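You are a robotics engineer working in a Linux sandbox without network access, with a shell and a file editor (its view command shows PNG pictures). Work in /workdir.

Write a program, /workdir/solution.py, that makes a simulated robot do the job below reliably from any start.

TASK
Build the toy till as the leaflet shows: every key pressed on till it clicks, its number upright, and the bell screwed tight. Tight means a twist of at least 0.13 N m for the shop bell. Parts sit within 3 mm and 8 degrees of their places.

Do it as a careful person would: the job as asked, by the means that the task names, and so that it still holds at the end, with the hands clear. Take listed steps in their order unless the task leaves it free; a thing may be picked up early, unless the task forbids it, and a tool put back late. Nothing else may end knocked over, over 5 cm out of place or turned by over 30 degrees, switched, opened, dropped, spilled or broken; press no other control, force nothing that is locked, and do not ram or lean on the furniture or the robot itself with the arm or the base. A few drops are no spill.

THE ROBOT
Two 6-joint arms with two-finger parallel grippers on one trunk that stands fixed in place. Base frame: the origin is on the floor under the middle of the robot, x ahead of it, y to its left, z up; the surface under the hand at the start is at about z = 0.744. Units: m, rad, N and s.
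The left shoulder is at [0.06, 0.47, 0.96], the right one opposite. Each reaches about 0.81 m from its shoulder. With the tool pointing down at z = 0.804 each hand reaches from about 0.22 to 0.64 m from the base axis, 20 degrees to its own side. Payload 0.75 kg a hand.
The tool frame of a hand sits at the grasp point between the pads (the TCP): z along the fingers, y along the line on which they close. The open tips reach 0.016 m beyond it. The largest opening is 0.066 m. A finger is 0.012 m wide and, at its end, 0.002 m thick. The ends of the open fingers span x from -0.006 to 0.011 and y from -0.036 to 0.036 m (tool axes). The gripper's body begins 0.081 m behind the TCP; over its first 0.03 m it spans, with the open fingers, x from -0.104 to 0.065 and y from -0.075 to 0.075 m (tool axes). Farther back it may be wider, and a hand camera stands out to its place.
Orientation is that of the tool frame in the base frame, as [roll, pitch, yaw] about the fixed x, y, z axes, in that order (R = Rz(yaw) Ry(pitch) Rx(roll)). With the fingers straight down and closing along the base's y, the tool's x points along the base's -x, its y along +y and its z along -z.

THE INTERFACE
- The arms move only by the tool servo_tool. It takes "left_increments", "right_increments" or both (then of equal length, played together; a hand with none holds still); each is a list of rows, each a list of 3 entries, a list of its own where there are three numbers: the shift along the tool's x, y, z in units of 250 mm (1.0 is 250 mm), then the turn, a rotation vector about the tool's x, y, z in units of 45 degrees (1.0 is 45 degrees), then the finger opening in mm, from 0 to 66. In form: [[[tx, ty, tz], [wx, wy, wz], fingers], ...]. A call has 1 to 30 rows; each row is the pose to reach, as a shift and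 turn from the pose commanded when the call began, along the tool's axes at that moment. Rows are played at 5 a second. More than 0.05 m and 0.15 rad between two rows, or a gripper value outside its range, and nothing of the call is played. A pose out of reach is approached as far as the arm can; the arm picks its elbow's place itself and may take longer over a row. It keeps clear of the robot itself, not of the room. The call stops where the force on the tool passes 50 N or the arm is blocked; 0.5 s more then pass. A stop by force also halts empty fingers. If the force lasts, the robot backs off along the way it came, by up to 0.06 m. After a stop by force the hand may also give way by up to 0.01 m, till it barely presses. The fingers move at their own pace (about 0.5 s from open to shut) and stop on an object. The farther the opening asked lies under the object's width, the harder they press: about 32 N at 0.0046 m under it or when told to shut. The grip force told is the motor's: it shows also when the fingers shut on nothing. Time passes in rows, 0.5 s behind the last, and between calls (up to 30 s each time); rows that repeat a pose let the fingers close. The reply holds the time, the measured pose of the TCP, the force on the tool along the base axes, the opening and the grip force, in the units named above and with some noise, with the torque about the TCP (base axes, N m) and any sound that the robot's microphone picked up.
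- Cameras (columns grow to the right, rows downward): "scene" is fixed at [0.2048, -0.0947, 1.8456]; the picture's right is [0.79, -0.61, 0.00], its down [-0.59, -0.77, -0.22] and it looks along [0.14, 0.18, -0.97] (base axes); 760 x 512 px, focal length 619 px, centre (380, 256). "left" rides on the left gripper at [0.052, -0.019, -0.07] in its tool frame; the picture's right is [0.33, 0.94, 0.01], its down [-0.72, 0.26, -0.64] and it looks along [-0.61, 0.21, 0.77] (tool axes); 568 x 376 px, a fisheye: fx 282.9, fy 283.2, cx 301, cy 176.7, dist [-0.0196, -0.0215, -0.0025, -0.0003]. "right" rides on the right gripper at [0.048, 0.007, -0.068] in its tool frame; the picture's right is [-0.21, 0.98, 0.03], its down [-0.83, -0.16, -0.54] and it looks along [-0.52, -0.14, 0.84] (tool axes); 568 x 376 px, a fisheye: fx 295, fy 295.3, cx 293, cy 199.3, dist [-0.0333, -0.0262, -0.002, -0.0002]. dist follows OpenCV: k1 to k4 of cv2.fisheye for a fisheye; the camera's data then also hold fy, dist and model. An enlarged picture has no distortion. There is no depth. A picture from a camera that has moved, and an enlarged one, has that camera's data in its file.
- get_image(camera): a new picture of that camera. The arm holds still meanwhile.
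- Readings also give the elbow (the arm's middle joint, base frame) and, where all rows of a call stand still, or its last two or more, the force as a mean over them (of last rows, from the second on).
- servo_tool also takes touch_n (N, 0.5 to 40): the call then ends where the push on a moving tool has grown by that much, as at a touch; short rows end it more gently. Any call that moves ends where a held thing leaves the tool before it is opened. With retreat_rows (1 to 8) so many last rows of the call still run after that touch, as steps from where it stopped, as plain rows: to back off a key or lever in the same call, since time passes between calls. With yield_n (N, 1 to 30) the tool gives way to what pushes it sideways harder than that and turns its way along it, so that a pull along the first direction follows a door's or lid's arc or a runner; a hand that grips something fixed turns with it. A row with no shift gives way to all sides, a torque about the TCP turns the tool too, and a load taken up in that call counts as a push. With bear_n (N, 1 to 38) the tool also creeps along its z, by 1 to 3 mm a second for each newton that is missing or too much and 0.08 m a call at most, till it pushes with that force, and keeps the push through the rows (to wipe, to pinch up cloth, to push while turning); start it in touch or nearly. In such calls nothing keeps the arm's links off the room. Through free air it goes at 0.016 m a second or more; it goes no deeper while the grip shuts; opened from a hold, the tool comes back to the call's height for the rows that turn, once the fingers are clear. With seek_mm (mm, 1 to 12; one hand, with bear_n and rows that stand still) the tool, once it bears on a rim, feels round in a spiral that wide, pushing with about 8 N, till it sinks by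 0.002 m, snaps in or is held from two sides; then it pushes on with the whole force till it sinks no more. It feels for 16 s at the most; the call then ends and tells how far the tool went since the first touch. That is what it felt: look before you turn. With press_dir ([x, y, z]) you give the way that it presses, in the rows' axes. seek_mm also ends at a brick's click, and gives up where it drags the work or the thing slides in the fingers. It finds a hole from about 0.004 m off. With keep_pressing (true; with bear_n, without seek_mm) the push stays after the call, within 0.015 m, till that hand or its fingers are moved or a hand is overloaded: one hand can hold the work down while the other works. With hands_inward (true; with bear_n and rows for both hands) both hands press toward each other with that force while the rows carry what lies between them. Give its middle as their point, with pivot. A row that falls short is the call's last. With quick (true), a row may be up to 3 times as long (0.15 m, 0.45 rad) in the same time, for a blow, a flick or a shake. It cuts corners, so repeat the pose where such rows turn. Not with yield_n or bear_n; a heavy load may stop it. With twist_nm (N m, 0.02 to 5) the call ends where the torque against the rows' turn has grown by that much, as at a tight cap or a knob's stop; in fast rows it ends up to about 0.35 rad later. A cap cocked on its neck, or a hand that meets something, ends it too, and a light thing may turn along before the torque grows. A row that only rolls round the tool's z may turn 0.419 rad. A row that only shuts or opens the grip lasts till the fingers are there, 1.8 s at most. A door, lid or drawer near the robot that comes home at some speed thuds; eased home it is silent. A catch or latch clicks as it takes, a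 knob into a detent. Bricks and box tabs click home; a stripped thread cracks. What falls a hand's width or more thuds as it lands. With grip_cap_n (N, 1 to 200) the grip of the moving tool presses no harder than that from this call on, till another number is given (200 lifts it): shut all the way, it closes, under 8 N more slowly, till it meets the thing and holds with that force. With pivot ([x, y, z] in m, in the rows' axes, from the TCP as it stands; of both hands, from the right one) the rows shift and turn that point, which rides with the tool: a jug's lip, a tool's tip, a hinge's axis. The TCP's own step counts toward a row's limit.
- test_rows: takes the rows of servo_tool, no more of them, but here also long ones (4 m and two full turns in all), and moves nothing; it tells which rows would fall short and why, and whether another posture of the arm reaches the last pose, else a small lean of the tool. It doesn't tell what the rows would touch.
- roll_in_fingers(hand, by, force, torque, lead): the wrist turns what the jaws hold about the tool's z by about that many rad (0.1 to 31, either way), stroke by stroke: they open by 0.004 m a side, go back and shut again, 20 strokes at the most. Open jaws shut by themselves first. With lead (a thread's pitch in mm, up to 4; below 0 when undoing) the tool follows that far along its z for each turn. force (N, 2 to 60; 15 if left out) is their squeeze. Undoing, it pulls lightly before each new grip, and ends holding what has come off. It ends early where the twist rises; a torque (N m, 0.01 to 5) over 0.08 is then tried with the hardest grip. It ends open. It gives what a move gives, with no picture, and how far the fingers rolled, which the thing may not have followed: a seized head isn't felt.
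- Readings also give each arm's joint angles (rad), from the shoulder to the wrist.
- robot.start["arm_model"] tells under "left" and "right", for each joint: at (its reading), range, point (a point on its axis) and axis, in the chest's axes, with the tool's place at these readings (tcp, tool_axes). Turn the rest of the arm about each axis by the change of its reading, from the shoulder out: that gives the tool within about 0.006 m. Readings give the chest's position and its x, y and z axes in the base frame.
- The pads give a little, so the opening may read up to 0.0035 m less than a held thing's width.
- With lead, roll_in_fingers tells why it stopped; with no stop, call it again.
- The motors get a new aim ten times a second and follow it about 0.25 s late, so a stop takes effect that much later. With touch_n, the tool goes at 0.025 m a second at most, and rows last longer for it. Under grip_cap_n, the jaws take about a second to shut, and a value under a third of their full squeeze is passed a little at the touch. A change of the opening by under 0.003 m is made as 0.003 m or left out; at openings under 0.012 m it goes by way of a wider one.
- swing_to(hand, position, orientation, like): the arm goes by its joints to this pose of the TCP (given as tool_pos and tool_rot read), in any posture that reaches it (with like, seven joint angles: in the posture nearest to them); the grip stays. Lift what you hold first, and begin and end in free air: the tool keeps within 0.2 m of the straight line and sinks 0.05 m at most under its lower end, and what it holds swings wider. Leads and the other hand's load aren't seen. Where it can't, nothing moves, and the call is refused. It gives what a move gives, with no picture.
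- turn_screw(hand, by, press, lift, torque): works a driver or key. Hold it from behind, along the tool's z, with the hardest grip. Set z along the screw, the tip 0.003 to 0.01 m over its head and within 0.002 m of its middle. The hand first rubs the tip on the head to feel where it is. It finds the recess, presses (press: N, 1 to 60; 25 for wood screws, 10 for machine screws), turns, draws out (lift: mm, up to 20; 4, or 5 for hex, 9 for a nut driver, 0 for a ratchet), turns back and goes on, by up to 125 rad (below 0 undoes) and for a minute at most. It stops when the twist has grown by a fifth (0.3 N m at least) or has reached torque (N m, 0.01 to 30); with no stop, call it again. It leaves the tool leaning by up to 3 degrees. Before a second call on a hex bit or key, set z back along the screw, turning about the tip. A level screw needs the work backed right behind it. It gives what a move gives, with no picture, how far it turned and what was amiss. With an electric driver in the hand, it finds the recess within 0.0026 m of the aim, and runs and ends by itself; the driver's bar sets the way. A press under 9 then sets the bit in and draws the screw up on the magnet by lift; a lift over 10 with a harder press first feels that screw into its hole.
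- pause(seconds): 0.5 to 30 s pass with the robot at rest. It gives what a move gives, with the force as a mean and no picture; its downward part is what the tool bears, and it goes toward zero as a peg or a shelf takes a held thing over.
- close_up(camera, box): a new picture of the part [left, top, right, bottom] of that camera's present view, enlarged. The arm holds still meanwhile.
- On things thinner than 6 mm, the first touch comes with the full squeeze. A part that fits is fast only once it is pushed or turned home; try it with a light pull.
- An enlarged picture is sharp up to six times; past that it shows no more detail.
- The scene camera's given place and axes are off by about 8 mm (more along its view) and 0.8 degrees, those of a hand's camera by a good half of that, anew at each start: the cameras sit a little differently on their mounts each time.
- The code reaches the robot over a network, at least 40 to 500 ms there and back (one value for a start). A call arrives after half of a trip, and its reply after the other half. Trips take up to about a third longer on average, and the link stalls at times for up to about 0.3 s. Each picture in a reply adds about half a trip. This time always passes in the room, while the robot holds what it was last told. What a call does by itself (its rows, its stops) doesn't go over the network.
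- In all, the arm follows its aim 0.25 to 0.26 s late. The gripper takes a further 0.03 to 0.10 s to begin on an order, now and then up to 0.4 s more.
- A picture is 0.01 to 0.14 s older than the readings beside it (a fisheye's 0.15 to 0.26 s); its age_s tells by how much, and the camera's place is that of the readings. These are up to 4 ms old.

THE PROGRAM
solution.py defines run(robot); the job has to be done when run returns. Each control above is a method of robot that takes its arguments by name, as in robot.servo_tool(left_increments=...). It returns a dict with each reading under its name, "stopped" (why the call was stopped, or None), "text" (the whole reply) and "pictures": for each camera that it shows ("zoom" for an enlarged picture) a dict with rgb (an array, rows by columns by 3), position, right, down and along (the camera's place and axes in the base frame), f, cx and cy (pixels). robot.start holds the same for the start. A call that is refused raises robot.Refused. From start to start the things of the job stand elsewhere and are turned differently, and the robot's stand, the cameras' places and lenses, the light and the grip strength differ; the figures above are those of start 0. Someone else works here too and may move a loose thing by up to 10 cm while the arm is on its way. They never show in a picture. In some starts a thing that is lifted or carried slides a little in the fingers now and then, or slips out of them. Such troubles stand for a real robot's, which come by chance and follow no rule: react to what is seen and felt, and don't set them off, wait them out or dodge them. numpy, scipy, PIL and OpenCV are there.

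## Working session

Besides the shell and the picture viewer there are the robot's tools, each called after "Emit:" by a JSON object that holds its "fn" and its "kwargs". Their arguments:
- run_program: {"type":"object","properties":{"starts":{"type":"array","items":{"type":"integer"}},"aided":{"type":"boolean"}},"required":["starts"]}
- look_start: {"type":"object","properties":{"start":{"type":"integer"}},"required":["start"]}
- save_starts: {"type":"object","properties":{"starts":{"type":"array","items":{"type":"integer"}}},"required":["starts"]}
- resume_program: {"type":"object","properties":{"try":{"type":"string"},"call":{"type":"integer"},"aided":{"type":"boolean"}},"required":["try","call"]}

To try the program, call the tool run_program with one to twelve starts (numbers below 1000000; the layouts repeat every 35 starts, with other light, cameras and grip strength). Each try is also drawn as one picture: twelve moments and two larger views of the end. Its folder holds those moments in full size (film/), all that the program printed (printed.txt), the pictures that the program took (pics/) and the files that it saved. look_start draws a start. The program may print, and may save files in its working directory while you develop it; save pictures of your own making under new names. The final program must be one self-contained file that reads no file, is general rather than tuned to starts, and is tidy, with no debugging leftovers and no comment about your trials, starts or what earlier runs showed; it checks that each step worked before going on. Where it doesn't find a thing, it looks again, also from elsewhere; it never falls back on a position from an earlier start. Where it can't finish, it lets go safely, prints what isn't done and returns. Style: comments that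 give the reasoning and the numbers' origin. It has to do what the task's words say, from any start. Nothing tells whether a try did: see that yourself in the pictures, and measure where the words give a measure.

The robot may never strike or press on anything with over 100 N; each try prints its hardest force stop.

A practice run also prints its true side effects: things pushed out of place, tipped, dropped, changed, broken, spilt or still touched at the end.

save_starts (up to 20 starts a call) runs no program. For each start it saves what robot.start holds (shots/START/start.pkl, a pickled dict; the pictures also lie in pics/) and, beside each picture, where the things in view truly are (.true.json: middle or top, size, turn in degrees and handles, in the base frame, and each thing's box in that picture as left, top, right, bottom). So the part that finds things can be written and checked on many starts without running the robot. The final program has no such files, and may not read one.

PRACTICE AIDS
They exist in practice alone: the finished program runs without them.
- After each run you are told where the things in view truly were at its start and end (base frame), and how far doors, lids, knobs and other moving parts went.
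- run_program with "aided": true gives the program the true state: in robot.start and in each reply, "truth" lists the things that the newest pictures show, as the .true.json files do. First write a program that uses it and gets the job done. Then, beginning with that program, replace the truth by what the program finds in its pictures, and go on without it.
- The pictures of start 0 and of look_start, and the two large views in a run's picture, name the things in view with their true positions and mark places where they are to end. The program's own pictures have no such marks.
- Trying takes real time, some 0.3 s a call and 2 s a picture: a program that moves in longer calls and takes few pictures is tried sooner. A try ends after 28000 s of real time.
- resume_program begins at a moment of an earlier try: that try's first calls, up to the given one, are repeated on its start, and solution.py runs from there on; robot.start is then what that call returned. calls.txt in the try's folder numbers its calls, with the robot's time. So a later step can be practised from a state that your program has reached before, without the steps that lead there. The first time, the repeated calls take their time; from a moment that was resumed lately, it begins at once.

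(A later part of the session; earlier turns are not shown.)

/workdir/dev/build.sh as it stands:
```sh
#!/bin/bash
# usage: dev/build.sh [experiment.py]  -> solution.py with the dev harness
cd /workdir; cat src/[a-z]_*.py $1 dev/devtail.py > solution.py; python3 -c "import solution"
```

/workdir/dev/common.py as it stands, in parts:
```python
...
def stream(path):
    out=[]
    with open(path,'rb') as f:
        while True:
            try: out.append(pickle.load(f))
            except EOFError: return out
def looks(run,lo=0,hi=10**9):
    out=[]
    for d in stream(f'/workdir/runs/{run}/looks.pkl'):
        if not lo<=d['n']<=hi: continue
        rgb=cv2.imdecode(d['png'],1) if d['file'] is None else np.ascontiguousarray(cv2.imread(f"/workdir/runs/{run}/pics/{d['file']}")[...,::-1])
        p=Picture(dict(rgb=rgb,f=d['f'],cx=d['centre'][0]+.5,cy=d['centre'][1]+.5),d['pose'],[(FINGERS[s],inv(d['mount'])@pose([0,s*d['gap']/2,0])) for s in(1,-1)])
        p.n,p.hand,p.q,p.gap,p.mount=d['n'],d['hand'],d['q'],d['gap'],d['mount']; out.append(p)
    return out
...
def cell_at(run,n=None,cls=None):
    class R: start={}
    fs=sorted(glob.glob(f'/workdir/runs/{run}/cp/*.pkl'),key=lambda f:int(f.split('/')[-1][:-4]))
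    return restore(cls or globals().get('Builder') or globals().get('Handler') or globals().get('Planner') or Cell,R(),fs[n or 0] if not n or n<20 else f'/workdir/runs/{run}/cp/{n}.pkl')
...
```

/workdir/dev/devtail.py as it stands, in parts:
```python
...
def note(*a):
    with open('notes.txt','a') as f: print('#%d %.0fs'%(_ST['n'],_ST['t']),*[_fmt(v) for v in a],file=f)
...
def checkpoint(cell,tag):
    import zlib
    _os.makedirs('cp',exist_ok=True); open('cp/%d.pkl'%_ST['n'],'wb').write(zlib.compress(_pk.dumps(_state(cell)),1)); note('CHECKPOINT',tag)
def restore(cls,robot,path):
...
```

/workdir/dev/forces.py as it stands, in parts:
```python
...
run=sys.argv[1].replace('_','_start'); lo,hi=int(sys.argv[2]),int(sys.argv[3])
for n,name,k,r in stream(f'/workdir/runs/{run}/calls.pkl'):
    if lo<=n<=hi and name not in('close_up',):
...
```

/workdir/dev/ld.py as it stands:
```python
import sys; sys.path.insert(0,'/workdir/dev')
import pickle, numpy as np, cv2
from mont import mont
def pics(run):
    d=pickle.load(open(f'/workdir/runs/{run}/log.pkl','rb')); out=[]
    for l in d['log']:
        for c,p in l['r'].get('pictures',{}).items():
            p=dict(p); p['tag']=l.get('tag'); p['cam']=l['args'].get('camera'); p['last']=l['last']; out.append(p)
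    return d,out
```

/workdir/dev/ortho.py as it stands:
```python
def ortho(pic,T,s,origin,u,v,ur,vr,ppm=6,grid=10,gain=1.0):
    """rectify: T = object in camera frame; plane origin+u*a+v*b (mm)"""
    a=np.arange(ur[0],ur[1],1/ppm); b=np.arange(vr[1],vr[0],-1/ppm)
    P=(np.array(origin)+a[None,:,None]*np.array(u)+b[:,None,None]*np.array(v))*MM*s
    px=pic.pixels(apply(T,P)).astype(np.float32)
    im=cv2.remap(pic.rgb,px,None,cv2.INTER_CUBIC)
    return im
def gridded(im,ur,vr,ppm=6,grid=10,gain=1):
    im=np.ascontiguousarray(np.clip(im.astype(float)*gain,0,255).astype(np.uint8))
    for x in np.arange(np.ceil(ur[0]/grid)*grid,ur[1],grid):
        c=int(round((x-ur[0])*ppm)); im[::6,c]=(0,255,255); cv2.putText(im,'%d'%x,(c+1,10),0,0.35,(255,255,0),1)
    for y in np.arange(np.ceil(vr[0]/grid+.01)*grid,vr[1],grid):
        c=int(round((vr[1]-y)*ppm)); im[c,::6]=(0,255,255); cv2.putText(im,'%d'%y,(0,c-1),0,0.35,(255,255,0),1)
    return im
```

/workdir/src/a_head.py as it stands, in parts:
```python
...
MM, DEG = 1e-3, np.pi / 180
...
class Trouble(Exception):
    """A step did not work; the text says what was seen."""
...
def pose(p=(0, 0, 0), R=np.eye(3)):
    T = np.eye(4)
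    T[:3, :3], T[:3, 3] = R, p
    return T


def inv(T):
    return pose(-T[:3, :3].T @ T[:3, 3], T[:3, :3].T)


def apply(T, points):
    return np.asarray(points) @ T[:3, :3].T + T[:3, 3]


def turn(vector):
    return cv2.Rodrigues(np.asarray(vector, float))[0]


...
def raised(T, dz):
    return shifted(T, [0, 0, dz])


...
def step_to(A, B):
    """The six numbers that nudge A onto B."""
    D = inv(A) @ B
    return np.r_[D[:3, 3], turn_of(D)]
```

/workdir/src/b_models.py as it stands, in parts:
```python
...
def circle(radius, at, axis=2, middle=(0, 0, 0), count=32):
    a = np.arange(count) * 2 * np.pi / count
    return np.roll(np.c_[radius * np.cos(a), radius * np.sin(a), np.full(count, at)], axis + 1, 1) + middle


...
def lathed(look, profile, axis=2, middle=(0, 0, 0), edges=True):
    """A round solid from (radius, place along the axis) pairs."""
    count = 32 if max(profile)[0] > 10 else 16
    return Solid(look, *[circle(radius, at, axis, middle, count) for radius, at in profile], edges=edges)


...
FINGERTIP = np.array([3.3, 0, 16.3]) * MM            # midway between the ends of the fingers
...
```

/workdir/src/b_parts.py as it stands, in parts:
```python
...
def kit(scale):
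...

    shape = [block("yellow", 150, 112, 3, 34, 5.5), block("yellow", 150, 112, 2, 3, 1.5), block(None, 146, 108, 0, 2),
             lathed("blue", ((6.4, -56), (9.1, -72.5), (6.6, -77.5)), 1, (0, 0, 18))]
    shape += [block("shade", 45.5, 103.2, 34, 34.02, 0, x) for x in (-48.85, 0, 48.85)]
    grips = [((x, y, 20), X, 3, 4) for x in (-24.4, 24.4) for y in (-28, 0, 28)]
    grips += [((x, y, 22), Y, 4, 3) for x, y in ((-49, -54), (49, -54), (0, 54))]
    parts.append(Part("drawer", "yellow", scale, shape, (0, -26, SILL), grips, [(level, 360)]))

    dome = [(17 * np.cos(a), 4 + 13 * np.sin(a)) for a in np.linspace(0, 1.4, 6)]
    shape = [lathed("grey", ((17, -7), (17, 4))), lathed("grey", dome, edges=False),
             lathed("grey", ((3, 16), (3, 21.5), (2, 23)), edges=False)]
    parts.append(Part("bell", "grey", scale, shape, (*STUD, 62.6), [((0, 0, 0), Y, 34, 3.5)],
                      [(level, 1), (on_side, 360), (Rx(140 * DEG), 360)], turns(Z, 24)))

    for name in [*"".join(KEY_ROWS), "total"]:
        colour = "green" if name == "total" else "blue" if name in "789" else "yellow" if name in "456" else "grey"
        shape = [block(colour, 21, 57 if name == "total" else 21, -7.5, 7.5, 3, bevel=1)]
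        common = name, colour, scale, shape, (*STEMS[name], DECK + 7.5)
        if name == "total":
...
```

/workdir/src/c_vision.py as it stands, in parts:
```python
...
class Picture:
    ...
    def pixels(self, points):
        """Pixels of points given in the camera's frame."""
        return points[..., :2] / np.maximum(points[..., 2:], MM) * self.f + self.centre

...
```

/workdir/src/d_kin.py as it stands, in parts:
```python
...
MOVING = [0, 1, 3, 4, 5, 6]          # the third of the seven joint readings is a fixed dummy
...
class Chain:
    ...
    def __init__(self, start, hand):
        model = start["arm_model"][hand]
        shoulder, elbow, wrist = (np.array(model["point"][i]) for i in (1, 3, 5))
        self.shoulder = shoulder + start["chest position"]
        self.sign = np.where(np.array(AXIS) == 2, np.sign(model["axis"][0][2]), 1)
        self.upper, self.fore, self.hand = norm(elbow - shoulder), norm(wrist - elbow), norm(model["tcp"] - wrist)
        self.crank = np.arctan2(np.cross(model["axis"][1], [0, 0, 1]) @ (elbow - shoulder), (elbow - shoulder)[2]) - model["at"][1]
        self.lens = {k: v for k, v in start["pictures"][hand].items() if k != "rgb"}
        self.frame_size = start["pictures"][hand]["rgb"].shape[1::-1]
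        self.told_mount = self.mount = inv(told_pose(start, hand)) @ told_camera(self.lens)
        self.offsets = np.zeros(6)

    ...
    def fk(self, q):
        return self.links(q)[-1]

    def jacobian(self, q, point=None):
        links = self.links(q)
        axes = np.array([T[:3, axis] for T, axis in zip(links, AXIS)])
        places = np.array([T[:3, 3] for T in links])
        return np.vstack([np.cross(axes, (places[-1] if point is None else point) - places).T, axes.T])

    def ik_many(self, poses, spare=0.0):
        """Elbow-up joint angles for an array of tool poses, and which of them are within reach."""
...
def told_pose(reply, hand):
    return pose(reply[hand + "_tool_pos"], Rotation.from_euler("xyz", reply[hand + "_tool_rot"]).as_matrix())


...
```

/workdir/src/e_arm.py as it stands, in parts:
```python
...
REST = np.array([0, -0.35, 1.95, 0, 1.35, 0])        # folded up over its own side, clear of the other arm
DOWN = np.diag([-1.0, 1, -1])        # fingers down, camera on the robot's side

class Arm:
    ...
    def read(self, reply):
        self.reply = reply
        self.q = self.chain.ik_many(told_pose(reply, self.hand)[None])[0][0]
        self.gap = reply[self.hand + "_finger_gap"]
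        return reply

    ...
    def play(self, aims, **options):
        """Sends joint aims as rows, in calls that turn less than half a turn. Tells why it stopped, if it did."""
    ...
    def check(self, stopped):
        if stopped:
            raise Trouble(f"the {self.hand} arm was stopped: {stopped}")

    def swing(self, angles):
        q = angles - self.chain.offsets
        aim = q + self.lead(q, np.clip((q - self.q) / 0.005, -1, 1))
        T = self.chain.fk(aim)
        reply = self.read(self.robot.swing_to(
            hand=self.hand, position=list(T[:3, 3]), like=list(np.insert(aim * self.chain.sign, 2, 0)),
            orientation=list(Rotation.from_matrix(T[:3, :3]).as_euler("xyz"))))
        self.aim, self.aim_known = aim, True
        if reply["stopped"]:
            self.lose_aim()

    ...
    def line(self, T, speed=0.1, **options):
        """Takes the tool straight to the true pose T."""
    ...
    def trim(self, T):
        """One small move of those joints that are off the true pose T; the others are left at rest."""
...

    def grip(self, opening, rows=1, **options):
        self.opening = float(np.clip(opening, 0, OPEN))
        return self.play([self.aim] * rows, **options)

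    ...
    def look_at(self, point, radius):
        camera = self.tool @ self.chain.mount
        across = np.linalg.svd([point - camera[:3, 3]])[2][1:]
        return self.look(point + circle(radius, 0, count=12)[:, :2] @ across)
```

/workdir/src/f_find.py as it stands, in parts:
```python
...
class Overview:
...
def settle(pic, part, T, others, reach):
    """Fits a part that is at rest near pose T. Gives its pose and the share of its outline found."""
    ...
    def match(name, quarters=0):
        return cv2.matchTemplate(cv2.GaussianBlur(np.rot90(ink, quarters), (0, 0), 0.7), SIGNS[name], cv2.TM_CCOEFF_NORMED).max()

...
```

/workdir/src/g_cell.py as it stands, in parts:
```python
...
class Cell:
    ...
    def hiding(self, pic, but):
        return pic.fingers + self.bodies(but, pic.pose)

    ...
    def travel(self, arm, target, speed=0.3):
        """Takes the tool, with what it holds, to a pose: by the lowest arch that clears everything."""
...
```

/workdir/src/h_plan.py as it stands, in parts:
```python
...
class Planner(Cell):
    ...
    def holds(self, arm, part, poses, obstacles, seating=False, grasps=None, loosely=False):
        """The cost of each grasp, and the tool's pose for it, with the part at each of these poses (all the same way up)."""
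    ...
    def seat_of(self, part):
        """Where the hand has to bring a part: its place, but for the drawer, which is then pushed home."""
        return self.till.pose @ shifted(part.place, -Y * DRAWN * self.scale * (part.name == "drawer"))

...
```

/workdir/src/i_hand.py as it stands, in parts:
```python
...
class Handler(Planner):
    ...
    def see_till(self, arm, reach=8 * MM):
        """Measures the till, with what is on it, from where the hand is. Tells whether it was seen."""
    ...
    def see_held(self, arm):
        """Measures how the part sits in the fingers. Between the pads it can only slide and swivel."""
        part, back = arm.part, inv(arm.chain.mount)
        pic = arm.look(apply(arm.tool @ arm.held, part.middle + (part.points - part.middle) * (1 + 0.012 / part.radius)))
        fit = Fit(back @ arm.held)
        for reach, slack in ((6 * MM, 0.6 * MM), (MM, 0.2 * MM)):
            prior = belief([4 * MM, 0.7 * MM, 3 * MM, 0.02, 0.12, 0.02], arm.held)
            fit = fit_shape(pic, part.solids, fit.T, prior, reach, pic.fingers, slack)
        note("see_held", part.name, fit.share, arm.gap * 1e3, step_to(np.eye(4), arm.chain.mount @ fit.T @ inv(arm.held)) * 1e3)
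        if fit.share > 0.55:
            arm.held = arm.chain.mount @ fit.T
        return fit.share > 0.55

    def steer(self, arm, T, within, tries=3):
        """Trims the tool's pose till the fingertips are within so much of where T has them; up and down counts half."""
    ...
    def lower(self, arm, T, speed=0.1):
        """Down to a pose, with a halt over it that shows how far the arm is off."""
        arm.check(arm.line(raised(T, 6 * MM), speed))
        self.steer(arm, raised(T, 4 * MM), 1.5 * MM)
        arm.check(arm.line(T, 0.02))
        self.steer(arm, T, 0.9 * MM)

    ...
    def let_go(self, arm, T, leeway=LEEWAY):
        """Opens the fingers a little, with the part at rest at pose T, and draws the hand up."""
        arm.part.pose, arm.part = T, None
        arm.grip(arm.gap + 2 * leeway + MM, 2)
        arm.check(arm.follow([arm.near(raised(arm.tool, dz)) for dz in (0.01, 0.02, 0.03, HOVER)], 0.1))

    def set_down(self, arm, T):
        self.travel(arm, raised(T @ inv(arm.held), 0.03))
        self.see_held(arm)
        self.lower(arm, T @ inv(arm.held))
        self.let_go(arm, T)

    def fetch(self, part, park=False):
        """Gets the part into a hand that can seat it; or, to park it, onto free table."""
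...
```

View /tmp/a.png

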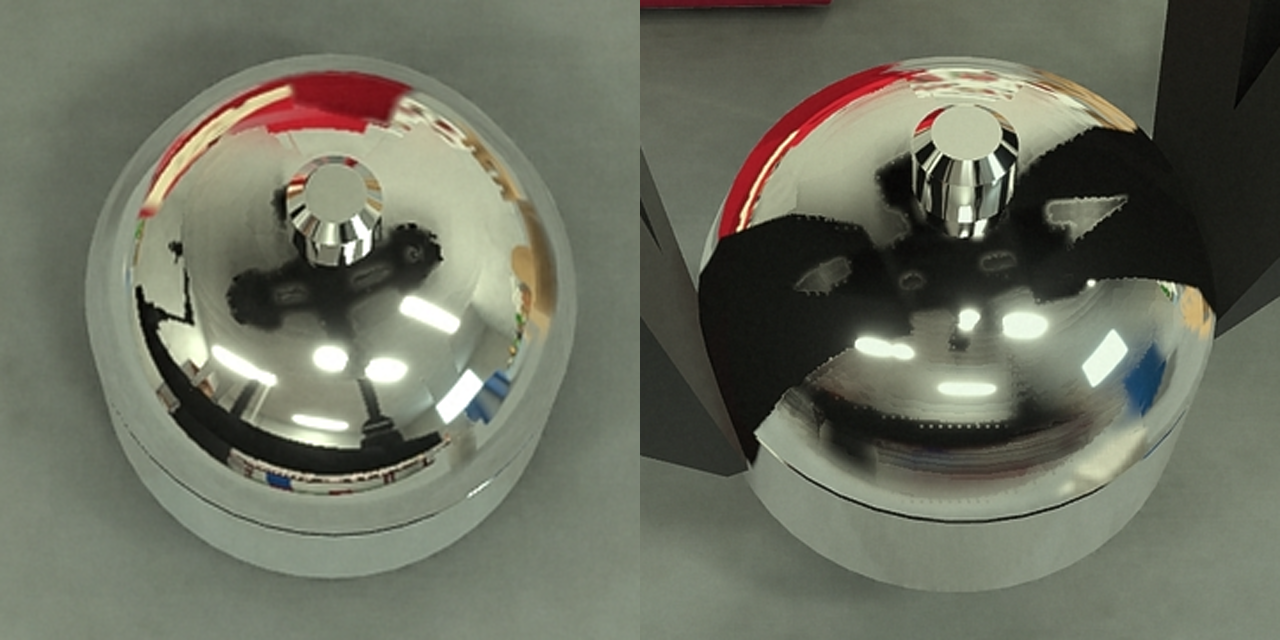

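```bash
cd /workdir && cat > /tmp/t.py <<'E'
exec(open('/workdir/dev/common.py').read())
from scipy.optimize import least_squares
L={p.n:p for p in looks('011_start44')}; c=cell_at('010_start44'); s=c.scale
def px(n,pts):
    o,w={181:((140,140),270),191:((100,150),360)}[n]; u=(np.array(pts,float)+.5)*w/640-.5+o; return L[n].size-1-u
obs={181:dict(bottom=[(330,577),(200,543),(460,537),(140,480),(520,470)],crease=[(330,536),(200,503),(480,490),(130,428)],top=[(335,193)],sil=[(86,300),(578,300),(330,55),(160,128),(505,128)],knob=[(285,205),(385,205),(335,155)],base=[(333,266)],flat=[(304,193),(366,193),(335,222),(335,163)]),
     191:dict(bottom=[(320,591),(200,562),(440,560),(125,500),(520,490)],crease=[(315,521),(200,495),(450,490),(130,446),(540,425)],top=[(326,131)],sil=[(330,57),(200,95),(100,190),(450,95),(60,290),(576,310)],knob=[(273,150),(380,150)],base=[(326,238)],flat=[(291,132),(362,132),(326,160),(326,102)])}
def model(p):
    h,d,k0,k1,kr,fr,kb,a0=p; a=np.linspace(a0,np.pi/2,12)
    return [(17*np.cos(t)/np.cos(a0),h+d*(np.sin(t)-np.sin(a0))/(1-np.sin(a0))) for t in a]
def res(x):
    h,d,k0,k1,kr,fr,kb,a0=x[:8]; out=[]
    for j,n in enumerate(obs):
        T=inv(L[n].pose)@pose(x[8+3*j:11+3*j]*MM,turn([x[14]*j,x[15]*j,0])); P=lambda q:L[n].pixels(apply(T,q*MM*s))
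        def dist(pts,u): H=cv2.convexHull(np.float32(P(pts)*100)); return [cv2.pointPolygonTest(H,tuple(map(float,v*100)),True)/100 for v in px(n,u)]
        o=obs[n]; C=lambda r,z:circle(r,z,count=90)
        out+=dist(C(17,0),o['bottom'])+dist(C(17,h),o['crease'])+dist(np.vstack([C(*q) for q in model(x[:8])]),o['sil'])+dist(np.vstack([C(kr,k0),C(fr,k1)]),o['knob'])+dist(C(fr,k1),o['flat'])+dist(C(kb,h+d-.2),o['base'])
    return np.r_[out,(x[10]-c.table*1e3)/1.0,(x[7]-.2)/.5,(x[6]-2.3)/.3,(x[3]-x[2]-1.5)/.3,x[14]/.02,x[15]/.02]
tool=L[191].pose@inv(L[191].mount)
x0=np.r_[11,13,28,30,3,2,2.3,.2,c.parts['bell'].pose[:2,3]*1e3,c.table*1e3,388,-188,777,0,0]
r=least_squares(res,x0,diff_step=1e-4,x_scale='jac',jac=lambda x:np.array([(res(x+d)-res(x-d))/0.004 for d in np.eye(len(x))*0.002]).T); print(np.round(r.x,2).tolist(),r.fun)
E
OMP_NUM_THREADS=1 python3 /tmp/t.py
```

```text
[12.14, 9.28, 26.32, 27.68, 3.11, 2.01, 2.65, -0.0, 396.65, -160.77, 747.75, 389.4, -187.78, 768.08, 0.06, -0.18] [ 0.6 -1.6  0.5 -0.2  1.4 -0.2 -2.  -0.4  1.1  0.2 -0.8 -0.1  1.9 -0.3 -0.3 -0.4 -0.3  0.4  0.6  0.3  0.2  2.   0.2 -0.4  1.1 -1.  -0.3 -0.3 -0.9  1.8  0.  -1.1 -5.1  1.5  4.1 -1.1 -2.1  2.3  0.8
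 -0.1  0.2 -0.1 -0.9 -0.6 -2.1  0.5 -0.4  1.2 -0.4  2.9 -8.8]
```

```bash
cd /workdir && sed -i 's#x\[14\]/.02,x\[15\]/.02#x[14]/2,x[15]/2#' /tmp/t.py && OMP_NUM_THREADS=1 python3 /tmp/t.py
```

```text
[12.75, 9.13, 26.98, 28.46, 3.09, 2.0, 2.53, 0.04, 396.67, -160.76, 747.17, 389.74, -187.69, 767.74, 0.06, -0.2] [ 1.3 -1.1  0.9  0.   1.6 -0.4 -2.2 -0.6  1.   0.2 -0.9 -0.8  1.5 -0.7 -0.5 -0.5 -0.   0.2  0.5 -0.5  0.7  1.5  0.2 -0.6  0.7 -1.6 -1.2  0.3 -0.5  2.1  0.2 -1.1 -4.2  2.   4.  -0.6 -2.2  2.1  0.7
 -0.   0.1  0.  -0.3 -0.7 -1.5 -0.1 -0.3  0.8 -0.1  0.  -0.1]
```

```bash
cd /workdir && python3 - <<'E'
def sub(p,a,b):
    s=open(p).read(); assert s.count(a)==1,(p,a,s.count(a)); open(p,'w').write(s.replace(a,b))
open('dev/sub.py','w').write('''def sub(p,a,b):
    import glob; p=glob.glob('/workdir/src/'+p+'*')[0] if '/' not in p else p
    s=open(p).read(); assert s.count(a)==1,(p,a,s.count(a)); open(p,'w').write(s.replace(a,b))
def subdef(p,name,new):
    """replaces a def (function or method) by new text"""
    import glob,re; p=glob.glob('/workdir/src/'+p+'*')[0]; L=open(p).read().split('\\n')
    i=[k for k,l in enumerate(L) if re.match(r'\\s*def '+name+r'\\(',l)]; assert len(i)==1,(name,i); i=i[0]
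    ind=len(L[i])-len(L[i].lstrip()); j=i+1
    while j<len(L) and (not L[j].strip() or len(L[j])-len(L[j].lstrip())>ind): j+=1
    while not L[j-1].strip(): j-=1
    L[i:j]=new.strip('\\n').split('\\n') if new else []
    if not new: del L[i]
    open(p,'w').write('\\n'.join(L))
''')
exec(open('dev/sub.py').read())
sub('b_parts','''    dome = [(17 * np.cos(a), 4 + 13 * np.sin(a)) for a in np.linspace(0, 1.4, 6)]
    shape = [lathed("grey", ((17, -7), (17, 4))), lathed("grey", dome, edges=False),
             lathed("grey", ((3, 16), (3, 21.5), (2, 23)), edges=False)]''','''    dome = [(17 * np.cos(a), 5.5 + 9.3 * np.sin(a)) for a in np.linspace(0, 1.4, 6)]
    shape = [lathed("grey", ((17, -7), (17, 5.5))), lathed("grey", dome, edges=False),
             lathed("grey", ((2.5, 14.5), (3.1, 20), (2, 21.4)), edges=False)]''')
sub('i_hand','''        self.see_held(arm)
        self.lower(arm, T @ inv(arm.held))''','''        self.see_held(arm)
        arm.check(arm.line(T @ inv(arm.held), 0.05, learn=False))''')
sub('i_hand','''        part, back = arm.part, inv(arm.chain.mount)
''','''        part, back = arm.part, inv(arm.chain.mount)
        if part.name == "bell":
            return True
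''')
sub('e_arm','''DOWN = np.diag''','''STIFFNESS = np.array([43, 265, 227, 78, 37, 10])     # of the joints, in N m per rad
DOWN = np.diag''')
sub('e_arm','''    def grip(self''','''    def yielding(self, force):
        """How far beyond their place the joints must aim for the fingertips to push with this force."""
        return self.chain.jacobian(self.angles, apply(self.tool, FINGERTIP))[:3].T @ force / STIFFNESS

    def grip(self''')
E
cat > src/j_build.py <<'E'


# ---------------------------------------------------------------- building

class Builder(Handler):
    """The leaflet's steps."""

    def line_up(self, arm, depth, within=0.35 * MM):
        """Brings the held part to just over its seat, which it enters by depth. Gives the tool's pose with it seated."""
        part = arm.part
        cost, tools = self.holds(arm, part, self.seat_of(part)[None], [], True, (inv(arm.held)[None], np.array([arm.gap])))
        if np.isinf(cost[0, 0]):
            raise Trouble(f"the {part} has turned in the fingers")
        twin = inv(self.seat_of(part)) @ tools[0, 0] @ arm.held

        def goal():
            return self.seat_of(part) @ twin @ inv(arm.held)

        self.travel(arm, raised(goal(), depth + 0.022))
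        if not self.see_till(arm):
            raise Trouble("the till is not where it was")
        self.see_held(arm)
        arm.check(arm.line(raised(goal(), depth + 6 * MM), 0.05))
        self.see_till(arm, 2 * MM)
        for over in (4, 2.5):
            self.steer(arm, raised(goal(), depth + over * MM), within)
        return goal()
E
cat > /tmp/x.py <<'E'


def run(robot):
    c = restore(Builder, robot, '/workdir/runs/011_start44/cp/217.pkl')
    for name in '93':
        part=c.parts[name]
        arm=c.fetch(part)
        goal=c.line_up(arm,8*MM)
        checkpoint(c,'lined'+name)
        def st(tag): note(tag,(inv(c.seat_of(part))@arm.tool@arm.held),arm.reply[arm.hand+'_contact_force'])
        st('over')
        for z in (6,2):
            arm.trim(raised(goal,z*MM)); st(z)
        a0=arm.aim
        for f in range(3,25,3):
            arm.play([a0+arm.yielding(-Z*f)]*2); st('f%d'%f)
        c.see_held(arm); c.see_till(arm); st('seen')
        arm.line(arm.tool,0.02,learn=False); st('eased')
        c.see_held(arm); c.see_till(arm); st('seen')
        c.let_go(arm,c.seat_of(part),3*MM); part.done=True
        c.see_till(arm)
        pic=arm.look_at(part.pose[:3,3],0.035)
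        T,sh=settle(pic,part,part.pose,c.hiding(pic,[part]),4*MM); note('seated',inv(c.seat_of(part))@T,sh)
    checkpoint(c,'keys')
E
dev/build.sh /tmp/x.py
```

```text
(no output)
```

Emit:
{"fn": "resume_program", "kwargs": {"try": "011_start44", "call": 217}}

```text
start 44: the program ran to its end; ended at 272 s after 36 calls; force stops 1, the hardest at 50 N; side effects: till key is still touched; picture: runs/012_start44/film.png
truly, at the start (base frame, m): till body middle [0.515, -0.024, 0.787], turned -77.0 degrees; cash insert middle [0.552, 0.22, 0.764], turned -134.0 degrees; display post middle [0.704, -0.167, 0.781], turned -95.0 degrees; price display middle [0.382, -0.33, 0.767], turned -68.0 degrees; paper roll middle [0.56, -0.491, 0.763], turned -84.0 degrees; gold play coin middle [0.448, -0.229, 0.768], turned 103.0 degrees; silver play coin middle [0.47, -0.321, 0.766], turned 103.0 degrees; brown play coin middle [0.459, -0.276, 0.764], turned 103.0 degrees; number five key middle [0.308, 0.22, 0.755], turned -26.0 degrees; number seven key middle [0.368, 0.328, 0.755], turned 50.0 degrees; number two key middle [0.385, 0.282, 0.755], turned -103.0 degrees; number nine key middle [0.338, 0.066, 0.755], turned -158.0 degrees; number one key middle [0.291, 0.357, 0.755], turned 6.0 degrees; number zero key middle [0.331, 0.127, 0.755], turned 173.0 degrees; number eight key middle [0.566, 0.43, 0.755], turned 167.0 degrees; number three key middle [0.369, -0.017, 0.755], turned -149.0 degrees
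truly, at the end (base frame, m): till body middle [0.413, -0.037, 0.787], turned -89.0 degrees; cash insert middle [0.552, 0.22, 0.764], turned -134.0 degrees; display post middle [0.704, -0.167, 0.781], turned -95.0 degrees; price display middle [0.382, -0.33, 0.767], turned -68.0 degrees; paper roll middle [0.56, -0.491, 0.763], turned -84.0 degrees; gold play coin middle [0.448, -0.229, 0.768], turned 103.0 degrees; silver play coin middle [0.47, -0.321, 0.766], turned 103.0 degrees; brown play coin middle [0.459, -0.276, 0.764], turned 103.0 degrees; number five key middle [0.308, 0.22, 0.755], turned -26.0 degrees; number seven key middle [0.368, 0.328, 0.755], turned 50.0 degrees; number two key middle [0.385, 0.282, 0.755], turned -103.0 degrees; number nine key middle [0.427, -0.024, 0.805], turned -88.0 degrees; number one key middle [0.291, 0.357, 0.755], turned 6.0 degrees; number zero key middle [0.331, 0.127, 0.755], turned 173.0 degrees; number eight key middle [0.566, 0.43, 0.755], turned 167.0 degrees; number three key middle [0.364, -0.231, 0.755], turned -149.0 degrees
ion.py", line 673, in play
    reply = self.read(self.robot.servo_tool(**{self.hand + "_increments": self.rows(part)}, **options))
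                      ~~~~~~~~~~~~~~~~~~~~~^^^^^^^^^^^^^^^^^^^^^^^^^^^^^^^^^^^^^^^^^^^^^^^^^^^^^^^^^^^
  File "solution.py", line 1609, in call
    r=getattr(s._r,name)(**k); _ST['n']+=1; _ST['t']=r.get('t',_ST['t'])
           ~~~~~~~~~~~~^^
Refused: row 1 steps farther than a row can; nothing moved

real 43 s, cpu 1 s
```

```bash
cd /workdir && cut -c1-260 runs/012_start44/notes.txt | grep -v judge
```

```text
#217 0s plan 9 left 0.171 1.53 <380.0 108.1 768.0 y90.0 t165.0> None
#222 239s see_again 9 0.932 True [0.12 0.439 -0.69 4.44 0.318 5.2]
#225 243s steer 1 [0.365 -0.408 0.501]
#226 245s steer 0 [-0.082 -0.39 0.336]
#227 246s grip 9 20 21.1 32.8
#229 248s see_held 9 0.963 20 [-0.355 -0.077 -1.1 -0.446 39.1 -3.98]
#231 250s see_till 0.93 [1.62 0.503 0.522 -0.264 -2.08 0.803]
#232 250s see_held 9 0.978 20 [-0.213 0.102 0.248 0.237 5.12 -0.407]
#234 253s see_till 0.92 [-0.234 -0.186 -0.148 1.38 -0.355 1.03]
#237 257s steer 2 [-0.138 0.472 1.23]
#240 260s steer 2 [0.397 -0.746 1.75]
#240 260s CHECKPOINT lined9
#240 260s over <-0.7 -0.3 8.8 y-0.3 t0.3> [-9.1 10.1 -0.2]
#241 262s 6 <0.5 0.7 9.4 y-0.2 t0.3> [-7.6 10.8 1.2]
#242 263s 2 <2.3 1.2 8.8 y0.2 t0.7> [-2.3 1.1 8.1]
#243 264s f3 <1.7 0.7 0.9 y0.3 t0.5> [4.2 -4.1 7.8]
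#244 265s   REPLY servo_tool [heard: snap]
#244 265s f6 <1.4 0.6 0.5 y0.3 t0.6> [-2.4 2.3 8.7]
#245 266s f9 <1.2 0.3 0.2 y0.3 t0.4> [5.2 -7.4 11.7]
#246 267s f12 <1.2 0.3 0.2 y0.3 t0.4> [5.6 -7.7 14.5]
#247 268s f15 <1.2 0.3 0.4 y0.3 t0.6> [-0.7 0.000 14.7]
#248 269s f18 <1.1 0.3 0.4 y0.3 t0.5> [3.2 -6.2 18]
#249 270s f21 <1.1 0.2 0.4 y0.3 t0.5> [-0.1 -1.5 19.3]
#250 271s f24 <0.9 0.2 0.5 y0.3 t0.5> [4.1 -6.9 20.3]
#251 271s see_held 9 0.898 20 [-0.137 -0.092 -0.264 2.33 38.3 -5.58]
#252 271s see_till 0.864 [1.15 0.623 0.374 4.31 -3.19 -2.09]
#252 271s seen <-0.2 -0.1 0.1 y0.6 t2.1> [4.1 -6.9 20.3]
#252 271s Traceback (most recent call last):
  File "solution.py", line 1653, in run
    try: _run(_Rec(robot))
         ~~~~^^^^^^^^^^^^^
  File "solution.py", line 1587, in run
    arm.line(arm.tool,0.02,learn=False); st('eased')
    ~~~~~~~~^^^^^^^^^^^^^^^^^^^^^^^^^^^
  File "solution.py", line 725, in line
    return self.follow(angles, speed, **options)
           ~~~~~~~~~~~^^^^^^^^^^^^^^^^^^^^^^^^^^
  File "solution.py", line 713, in follow
    stopped = self.play(aims + aims[-1:], quick=speed > 0.1, **options)
  File "solution.py", line 673, in play
    reply = self.read(self.robot.servo_tool(**{self.hand + "_increments": self.rows(part)}, **options))
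                      ~~~~~~~~~~~~~~~~~~~~~^^^^^^^^^^^^^^^^^^^^^^^^^^^^^^^^^^^^^^^^^^^^^^^^^^^^^^^^^^^
  File "solution.py", line 1609, in call
    r=getattr(s._r,name)(**k); _ST['n']+=1; _ST['t']=r.get('t',_ST['t'])
           ~~~~~~~~~~~~^^
Refused: row 1 steps farther than a row can; nothing moved
```

```bash
cd /workdir && cat > dev/joints.py <<'E'
# usage: joints.py RUN cpRUN cpN hand lo hi
exec(open('/workdir/dev/common.py').read())
run=sys.argv[1].replace('_','_start'); c=cell_at(sys.argv[2].replace('_','_start'),int(sys.argv[3])); h=sys.argv[4]; lo,hi=int(sys.argv[5]),int(sys.argv[6])
arm=c.arms[h]; ch=arm.chain; cmd=ch.fk(arm.aim); ql=arm.q; al=arm.aim; print(arm.habit.T*1e3)
for n,name,k,r in stream(f'/workdir/runs/{run}/calls.pkl'):
    if n<=int(sys.argv[3]): continue
    if name=='swing_to' and k['hand']==h: cmd=pose(k['position'],Rotation.from_euler('xyz',k['orientation']).as_matrix())
    elif name=='servo_tool' and h+'_increments' in k:
        t,w,_=k[h+'_increments'][-1]; cmd=cmd@pose(np.array(t)*.25,turn(np.array(w)*45*DEG))
    else: continue
    q=ch.ik_many(told_pose(r,h)[None])[0][0]; a=ch.ik_many(cmd[None])[0][0]
    if lo<=n<=hi: print(n,len(k.get(h+'_increments',[])),'daim',' '.join('%6.1f'%v for v in (a-al).clip(-.99,.99)*1e3),'| dq',' '.join('%6.1f'%v for v in (q-ql).clip(-.99,.99)*1e3),'| lead',' '.join('%5.1f'%v for v in (a-q)*1e3))
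    ql,al=q,a
E
OMP_NUM_THREADS=1 python3 dev/joints.py 012_44 011_44 217 left 220 250
```

```text
[[ 0.  41.3 39.1  2.2  4.4 -0. ]
 [ 3.9  9.2  8.   2.6  3.9  3.7]]
220 6 daim -535.8  617.4 -206.6 -187.0 -405.4  674.1 | dq -529.2  620.9 -205.9 -182.1 -400.8  673.2 | lead  -5.3 -15.2  -9.1  -2.9   1.2   0.5
221 5 daim -242.1  277.1  -87.8  -82.0 -179.7  304.3 | dq -240.0  270.8  -82.9  -83.0 -183.5  303.7 | lead  -7.5  -8.8 -14.0  -1.9   5.1   1.1
223 1 daim    0.0    0.0    0.0    0.0    0.0    0.0 | dq    0.0    0.0    0.0    0.0    0.0    0.0 | lead  -7.5  -8.8 -14.0  -1.9   5.1   1.1
224 6 daim   -1.8   92.2   32.6  -29.2 -107.5   36.3 | dq   -3.6   95.7   11.8  -23.3  -99.5   27.6 | lead  -5.7 -12.3   6.9  -7.7  -3.0   9.9
225 3 daim   -1.4    3.7    8.1   -6.9   -4.3    8.6 | dq    0.4    2.8    7.9  -12.5   -1.2   21.2 | lead  -7.5 -11.4   7.2  -2.2  -6.1  -2.7
226 4 daim    1.8    9.0  -13.4    7.2   -8.6   -9.5 | dq   -0.1    9.9   -3.1    0.6   -5.3    0.4 | lead  -5.6 -12.3  -3.1   4.5  -9.4 -12.6
227 2 daim    0.0    0.0    0.0    0.0    0.0    0.0 | dq   -0.6    1.8   -2.2    3.6    0.8   -3.4 | lead  -5.0 -14.1  -0.9   0.9 -10.2  -9.2
228 6 daim    5.0 -109.2  -27.4   36.8  115.0  -40.6 | dq    0.5  -88.8  -19.8   37.2  100.8  -42.2 | lead  -0.5 -34.4  -8.4   0.5   4.0  -7.6
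230 7 daim -105.8  414.8 -887.0   62.9  421.0 -228.7 | dq -100.1  394.5 -891.5   65.8  430.0 -235.2 | lead  -6.3 -14.1  -3.9  -2.4  -5.1  -1.1
233 6 daim    0.5   17.7   37.1  -13.8  -47.1   19.3 | dq    0.6   15.1   29.7  -10.5  -53.6    9.8 | lead  -6.4 -11.5   3.5  -5.7   1.4   8.4
235 3 daim   -2.5    3.1   15.3   -2.6   -9.4    4.7 | dq   -2.7    7.9    7.2   -3.5   -2.3    7.5 | lead  -6.3 -16.3  11.6  -4.8  -5.6   5.7
236 3 daim    6.3  -23.4    8.4    4.8   -3.5   -5.7 | dq   -0.2    0.9   -0.1    1.1    4.6    0.4 | lead   0.2 -40.6  20.1  -1.2 -13.7  -0.4
237 3 daim    4.7   -5.9    8.5    1.1   -8.1    0.4 | dq    0.2    0.4    0.0   -0.4   -3.9    1.3 | lead   4.8 -46.9  28.7   0.3 -18.0  -1.3
238 3 daim    0.3   -4.5   10.2   -0.4   -7.6    1.3 | dq   -0.8   -2.1   16.7    1.5  -16.0   -1.4 | lead   5.9 -49.4  22.1  -1.5  -9.6   1.4
239 3 daim    1.1   -2.5  -46.0   -3.0   19.9   -1.4 | dq    1.7   -7.4  -19.1   -2.0    8.9    1.0 | lead   5.3 -44.5  -4.9  -2.5   1.4  -1.0
240 3 daim  -10.3   34.8   16.0    2.5   -1.5    1.0 | dq    0.3    9.8    8.1   -1.6    5.9    2.2 | lead  -5.3 -19.4   3.0   1.5  -5.9  -2.2
241 3 daim   -0.9   -5.2    9.1   -1.6  -16.3    2.2 | dq   -2.0   -0.1   -1.7    6.6   -6.1   -3.8 | lead  -4.2 -24.5  13.8  -6.6 -16.1   3.8
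242 3 daim    9.8   15.7   14.6   -7.2  -18.8   -3.8 | dq    1.4   -1.2    7.3  -10.8  -16.4   -0.3 | lead   4.2  -7.6  21.0  -3.0 -18.5   0.3
243 2 daim    0.0    7.1    4.5    1.5    3.8   -0.0 | dq    0.3    9.9    7.0   -2.5  -12.3    1.6 | lead   3.8 -10.4  18.5   1.0  -2.4  -1.4
244 2 daim    0.0    7.1    4.5    1.5    3.7    0.0 | dq    1.1    0.7    0.1   -3.0    1.2    2.4 | lead   2.8  -4.0  22.9   5.5   0.1  -3.7
245 2 daim   -0.0    7.1    4.5    1.6    3.7    0.0 | dq   -1.0   -0.6    2.0    3.2   -1.0   -2.1 | lead   3.8   3.7  25.4   3.8   4.7  -1.6
246 2 daim    0.0    7.0    4.5    1.4    3.7   -0.0 | dq    0.0    0.0    0.0    0.0    0.0    0.0 | lead   3.8  10.7  29.9   5.3   8.5  -1.6
247 2 daim    0.0    7.1    4.5    1.5    3.7   -0.0 | dq    0.7   -1.2    2.1   -3.1   -1.3    1.2 | lead   3.0  19.0  32.4   9.8  13.5  -2.8
248 2 daim    0.0    7.1    4.5    1.6    3.7    0.0 | dq    0.1   -0.4    0.8   -0.1   -0.4    0.2 | lead   2.9  26.5  36.1  11.5  17.7  -3.0
249 2 daim    0.0    7.0    4.5    1.5    3.7   -0.0 | dq    0.2    2.8   -5.9   -0.4    5.8   -0.1 | lead   2.7  30.7  46.4  13.4  15.5  -2.9
250 2 daim    0.0    7.0    4.5    1.6    3.4    0.0 | dq   -0.1    0.7   -2.0    1.4    2.9   -0.9 | lead   2.8  37.1  52.9  13.6  16.0  -2.0
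```

```bash
cd /workdir && cat > /tmp/t.py <<'E'
exec(open('/workdir/dev/common.py').read())
c=cell_at('011_start44',217); ch=c.arms['left'].chain; L={p.n:p for p in looks('012_start44')}
for n,name,k,r in stream('runs/012_start44/calls.pkl'):
    if not 220<n<242: continue
    if 'left_tool_pos' in r:
        q=ch.ik_many(told_pose(r,'left')[None])[0][0]; j=np.array(r['left_joint angles'])[MOVING]*ch.sign
        print(n,(q-j)*1e3,step_to(ch.fk(j),ch.fk(q))*1e3,r['left_tool_pos'],r['left_tool_rot'],r['left_joint angles'] if n<224 else '')
    else: print(n,'pic',(L[n].q-j)*1e3,step_to(ch.fk(j),ch.fk(L[n].q))*1e3)
E
OMP_NUM_THREADS=1 python3 /tmp/t.py
```

```text
221 [ 0.6  0.9 -0.5 -1.1  0.   1.1] [ 0.1  0.2  0.3  0.7 -0.2 -0.3] [0.3783, 0.1148, 0.8158] [-3.129, 0.204, 1.66] [0.782, 0.534, 0.0, 1.665, 0.195, 0.803, -0.827]
222 pic [ 1.4  1.8 -1.8 -2.1 -0.3  2. ] [-0.1  0.6  0.3  0.5 -1.3 -0.8]
223 [ 0.6  0.9 -0.5 -1.1  0.   1.1] [ 0.1  0.2  0.3  0.7 -0.2 -0.3] [0.3783, 0.1148, 0.8158] [-3.129, 0.204, 1.66] [0.782, 0.534, 0.0, 1.665, 0.195, 0.803, -0.827]
224 [ 0.   0.6  0.2 -1.4 -1.5  0.7] [-0.1 -0.   0.3  0.  -1.  -0.5] [0.3765, 0.114, 0.7701] [-3.124, 0.2, 1.661] 
225 [ 0.4 -0.5  2.1 -2.9 -0.7  2.9] [ 0.3 -0.5  0.1  1.6 -0.7  0.1] [0.3733, 0.1153, 0.7671] [-3.115, 0.199, 1.651] 
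226 [ 0.3 -0.7 -0.  -2.3 -1.   3.3] [-0.4  0.2 -0.3 -0.3 -2.3  1.3] [0.3737, 0.1152, 0.7633] [-3.115, 0.197, 1.651] 
227 [-0.3 -0.9 -0.2  1.3 -0.1 -0.2] [-0.3  0.2 -0.4 -1.3 -0.3  1.3] [0.374, 0.1151, 0.7629] [-3.116, 0.195, 1.651] 
228 [ 0.2 -0.7  0.9 -0.5 -0.3 -1.3] [ 0.1 -0.1 -0.1  0.1 -0.3 -1.9] [0.3775, 0.1146, 0.8071] [-3.126, 0.192, 1.651] 
229 pic [ 0.4  1.4 -2.1 -2.1  1.2 -0.1] [-0.4  0.2  0.2  1.3 -0.9 -1.9]
230 [ 0.1  1.8 -0.6  1.3 -0.3 -0.5] [ 0.4  0.3  0.9 -0.6  1.5 -0.4] [0.431, -0.0202, 0.8473] [3.136, 0.229, 1.69] 
231 pic [ 1.2  2.2 -1.6 -0.7  0.2  0.9] [ 0.4  0.5  0.8  0.8  0.4 -0.5]
232 pic [ 1.2  2.4 -1.5 -0.7  0.1  0.9] [ 0.4  0.5  0.9  0.8  0.4 -0.5]
233 [ 0.8  0.9 -1.9 -1.2  0.1  0.2] [-0.2  0.4 -0.1  0.3 -1.4 -0.8] [0.4311, -0.022, 0.8304] [3.137, 0.241, 1.69] 
234 pic [ 0.9  0.7 -1.6 -1.7 -0.4  0.4] [-0.2  0.5 -0.1  0.3 -2.  -1.1]
235 [ 0.1 -0.2 -0.7 -0.7 -0.3 -0.3] [-0.3  0.1 -0.3 -0.1 -1.3 -0.5] [0.4278, -0.0215, 0.8233] [-3.138, 0.232, 1.683] 
236 [-0.1 -1.3  1.2 -1.5 -2.7  0.1] [-0.6 -0.  -0.4 -0.4 -3.1 -0.4] [0.4272, -0.0207, 0.8226] [-3.136, 0.227, 1.682] 
237 [ 0.1  1.1 -0.8 -1.9  0.5 -0.6] [-0.1 -0.3  0.4  1.8 -0.4 -1.4] [0.4277, -0.0212, 0.8225] [-3.138, 0.23, 1.681] 
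238 [-0.7 -1.   1.9 -0.4 -3.6 -2. ] [-0.5 -0.2  0.  -1.1 -2.3 -1.6] [0.4271, -0.0205, 0.8188] [-3.14, 0.23, 1.683] 
239 [ 1.   0.6  2.9 -0.4 -2.6 -1. ] [ 0.8  0.3  1.1  0.3  0.6 -2.5] [0.4302, -0.0234, 0.8294] [3.135, 0.246, 1.681] 
240 [ 1.3  1.4 -2.  -1.9  1.2 -0.8] [ 0.1  0.4  0.2  1.5 -0.6 -2.7] [0.4272, -0.02, 0.8205] [-3.134, 0.227, 1.682] 
241 [-0.8  1.3 -1.7 -0.4  0.1 -0.6] [-0.4 -0.3  0.3  0.3 -0.5  0.1] [0.4282, -0.0212, 0.8212] [3.14, 0.23, 1.681] 
```

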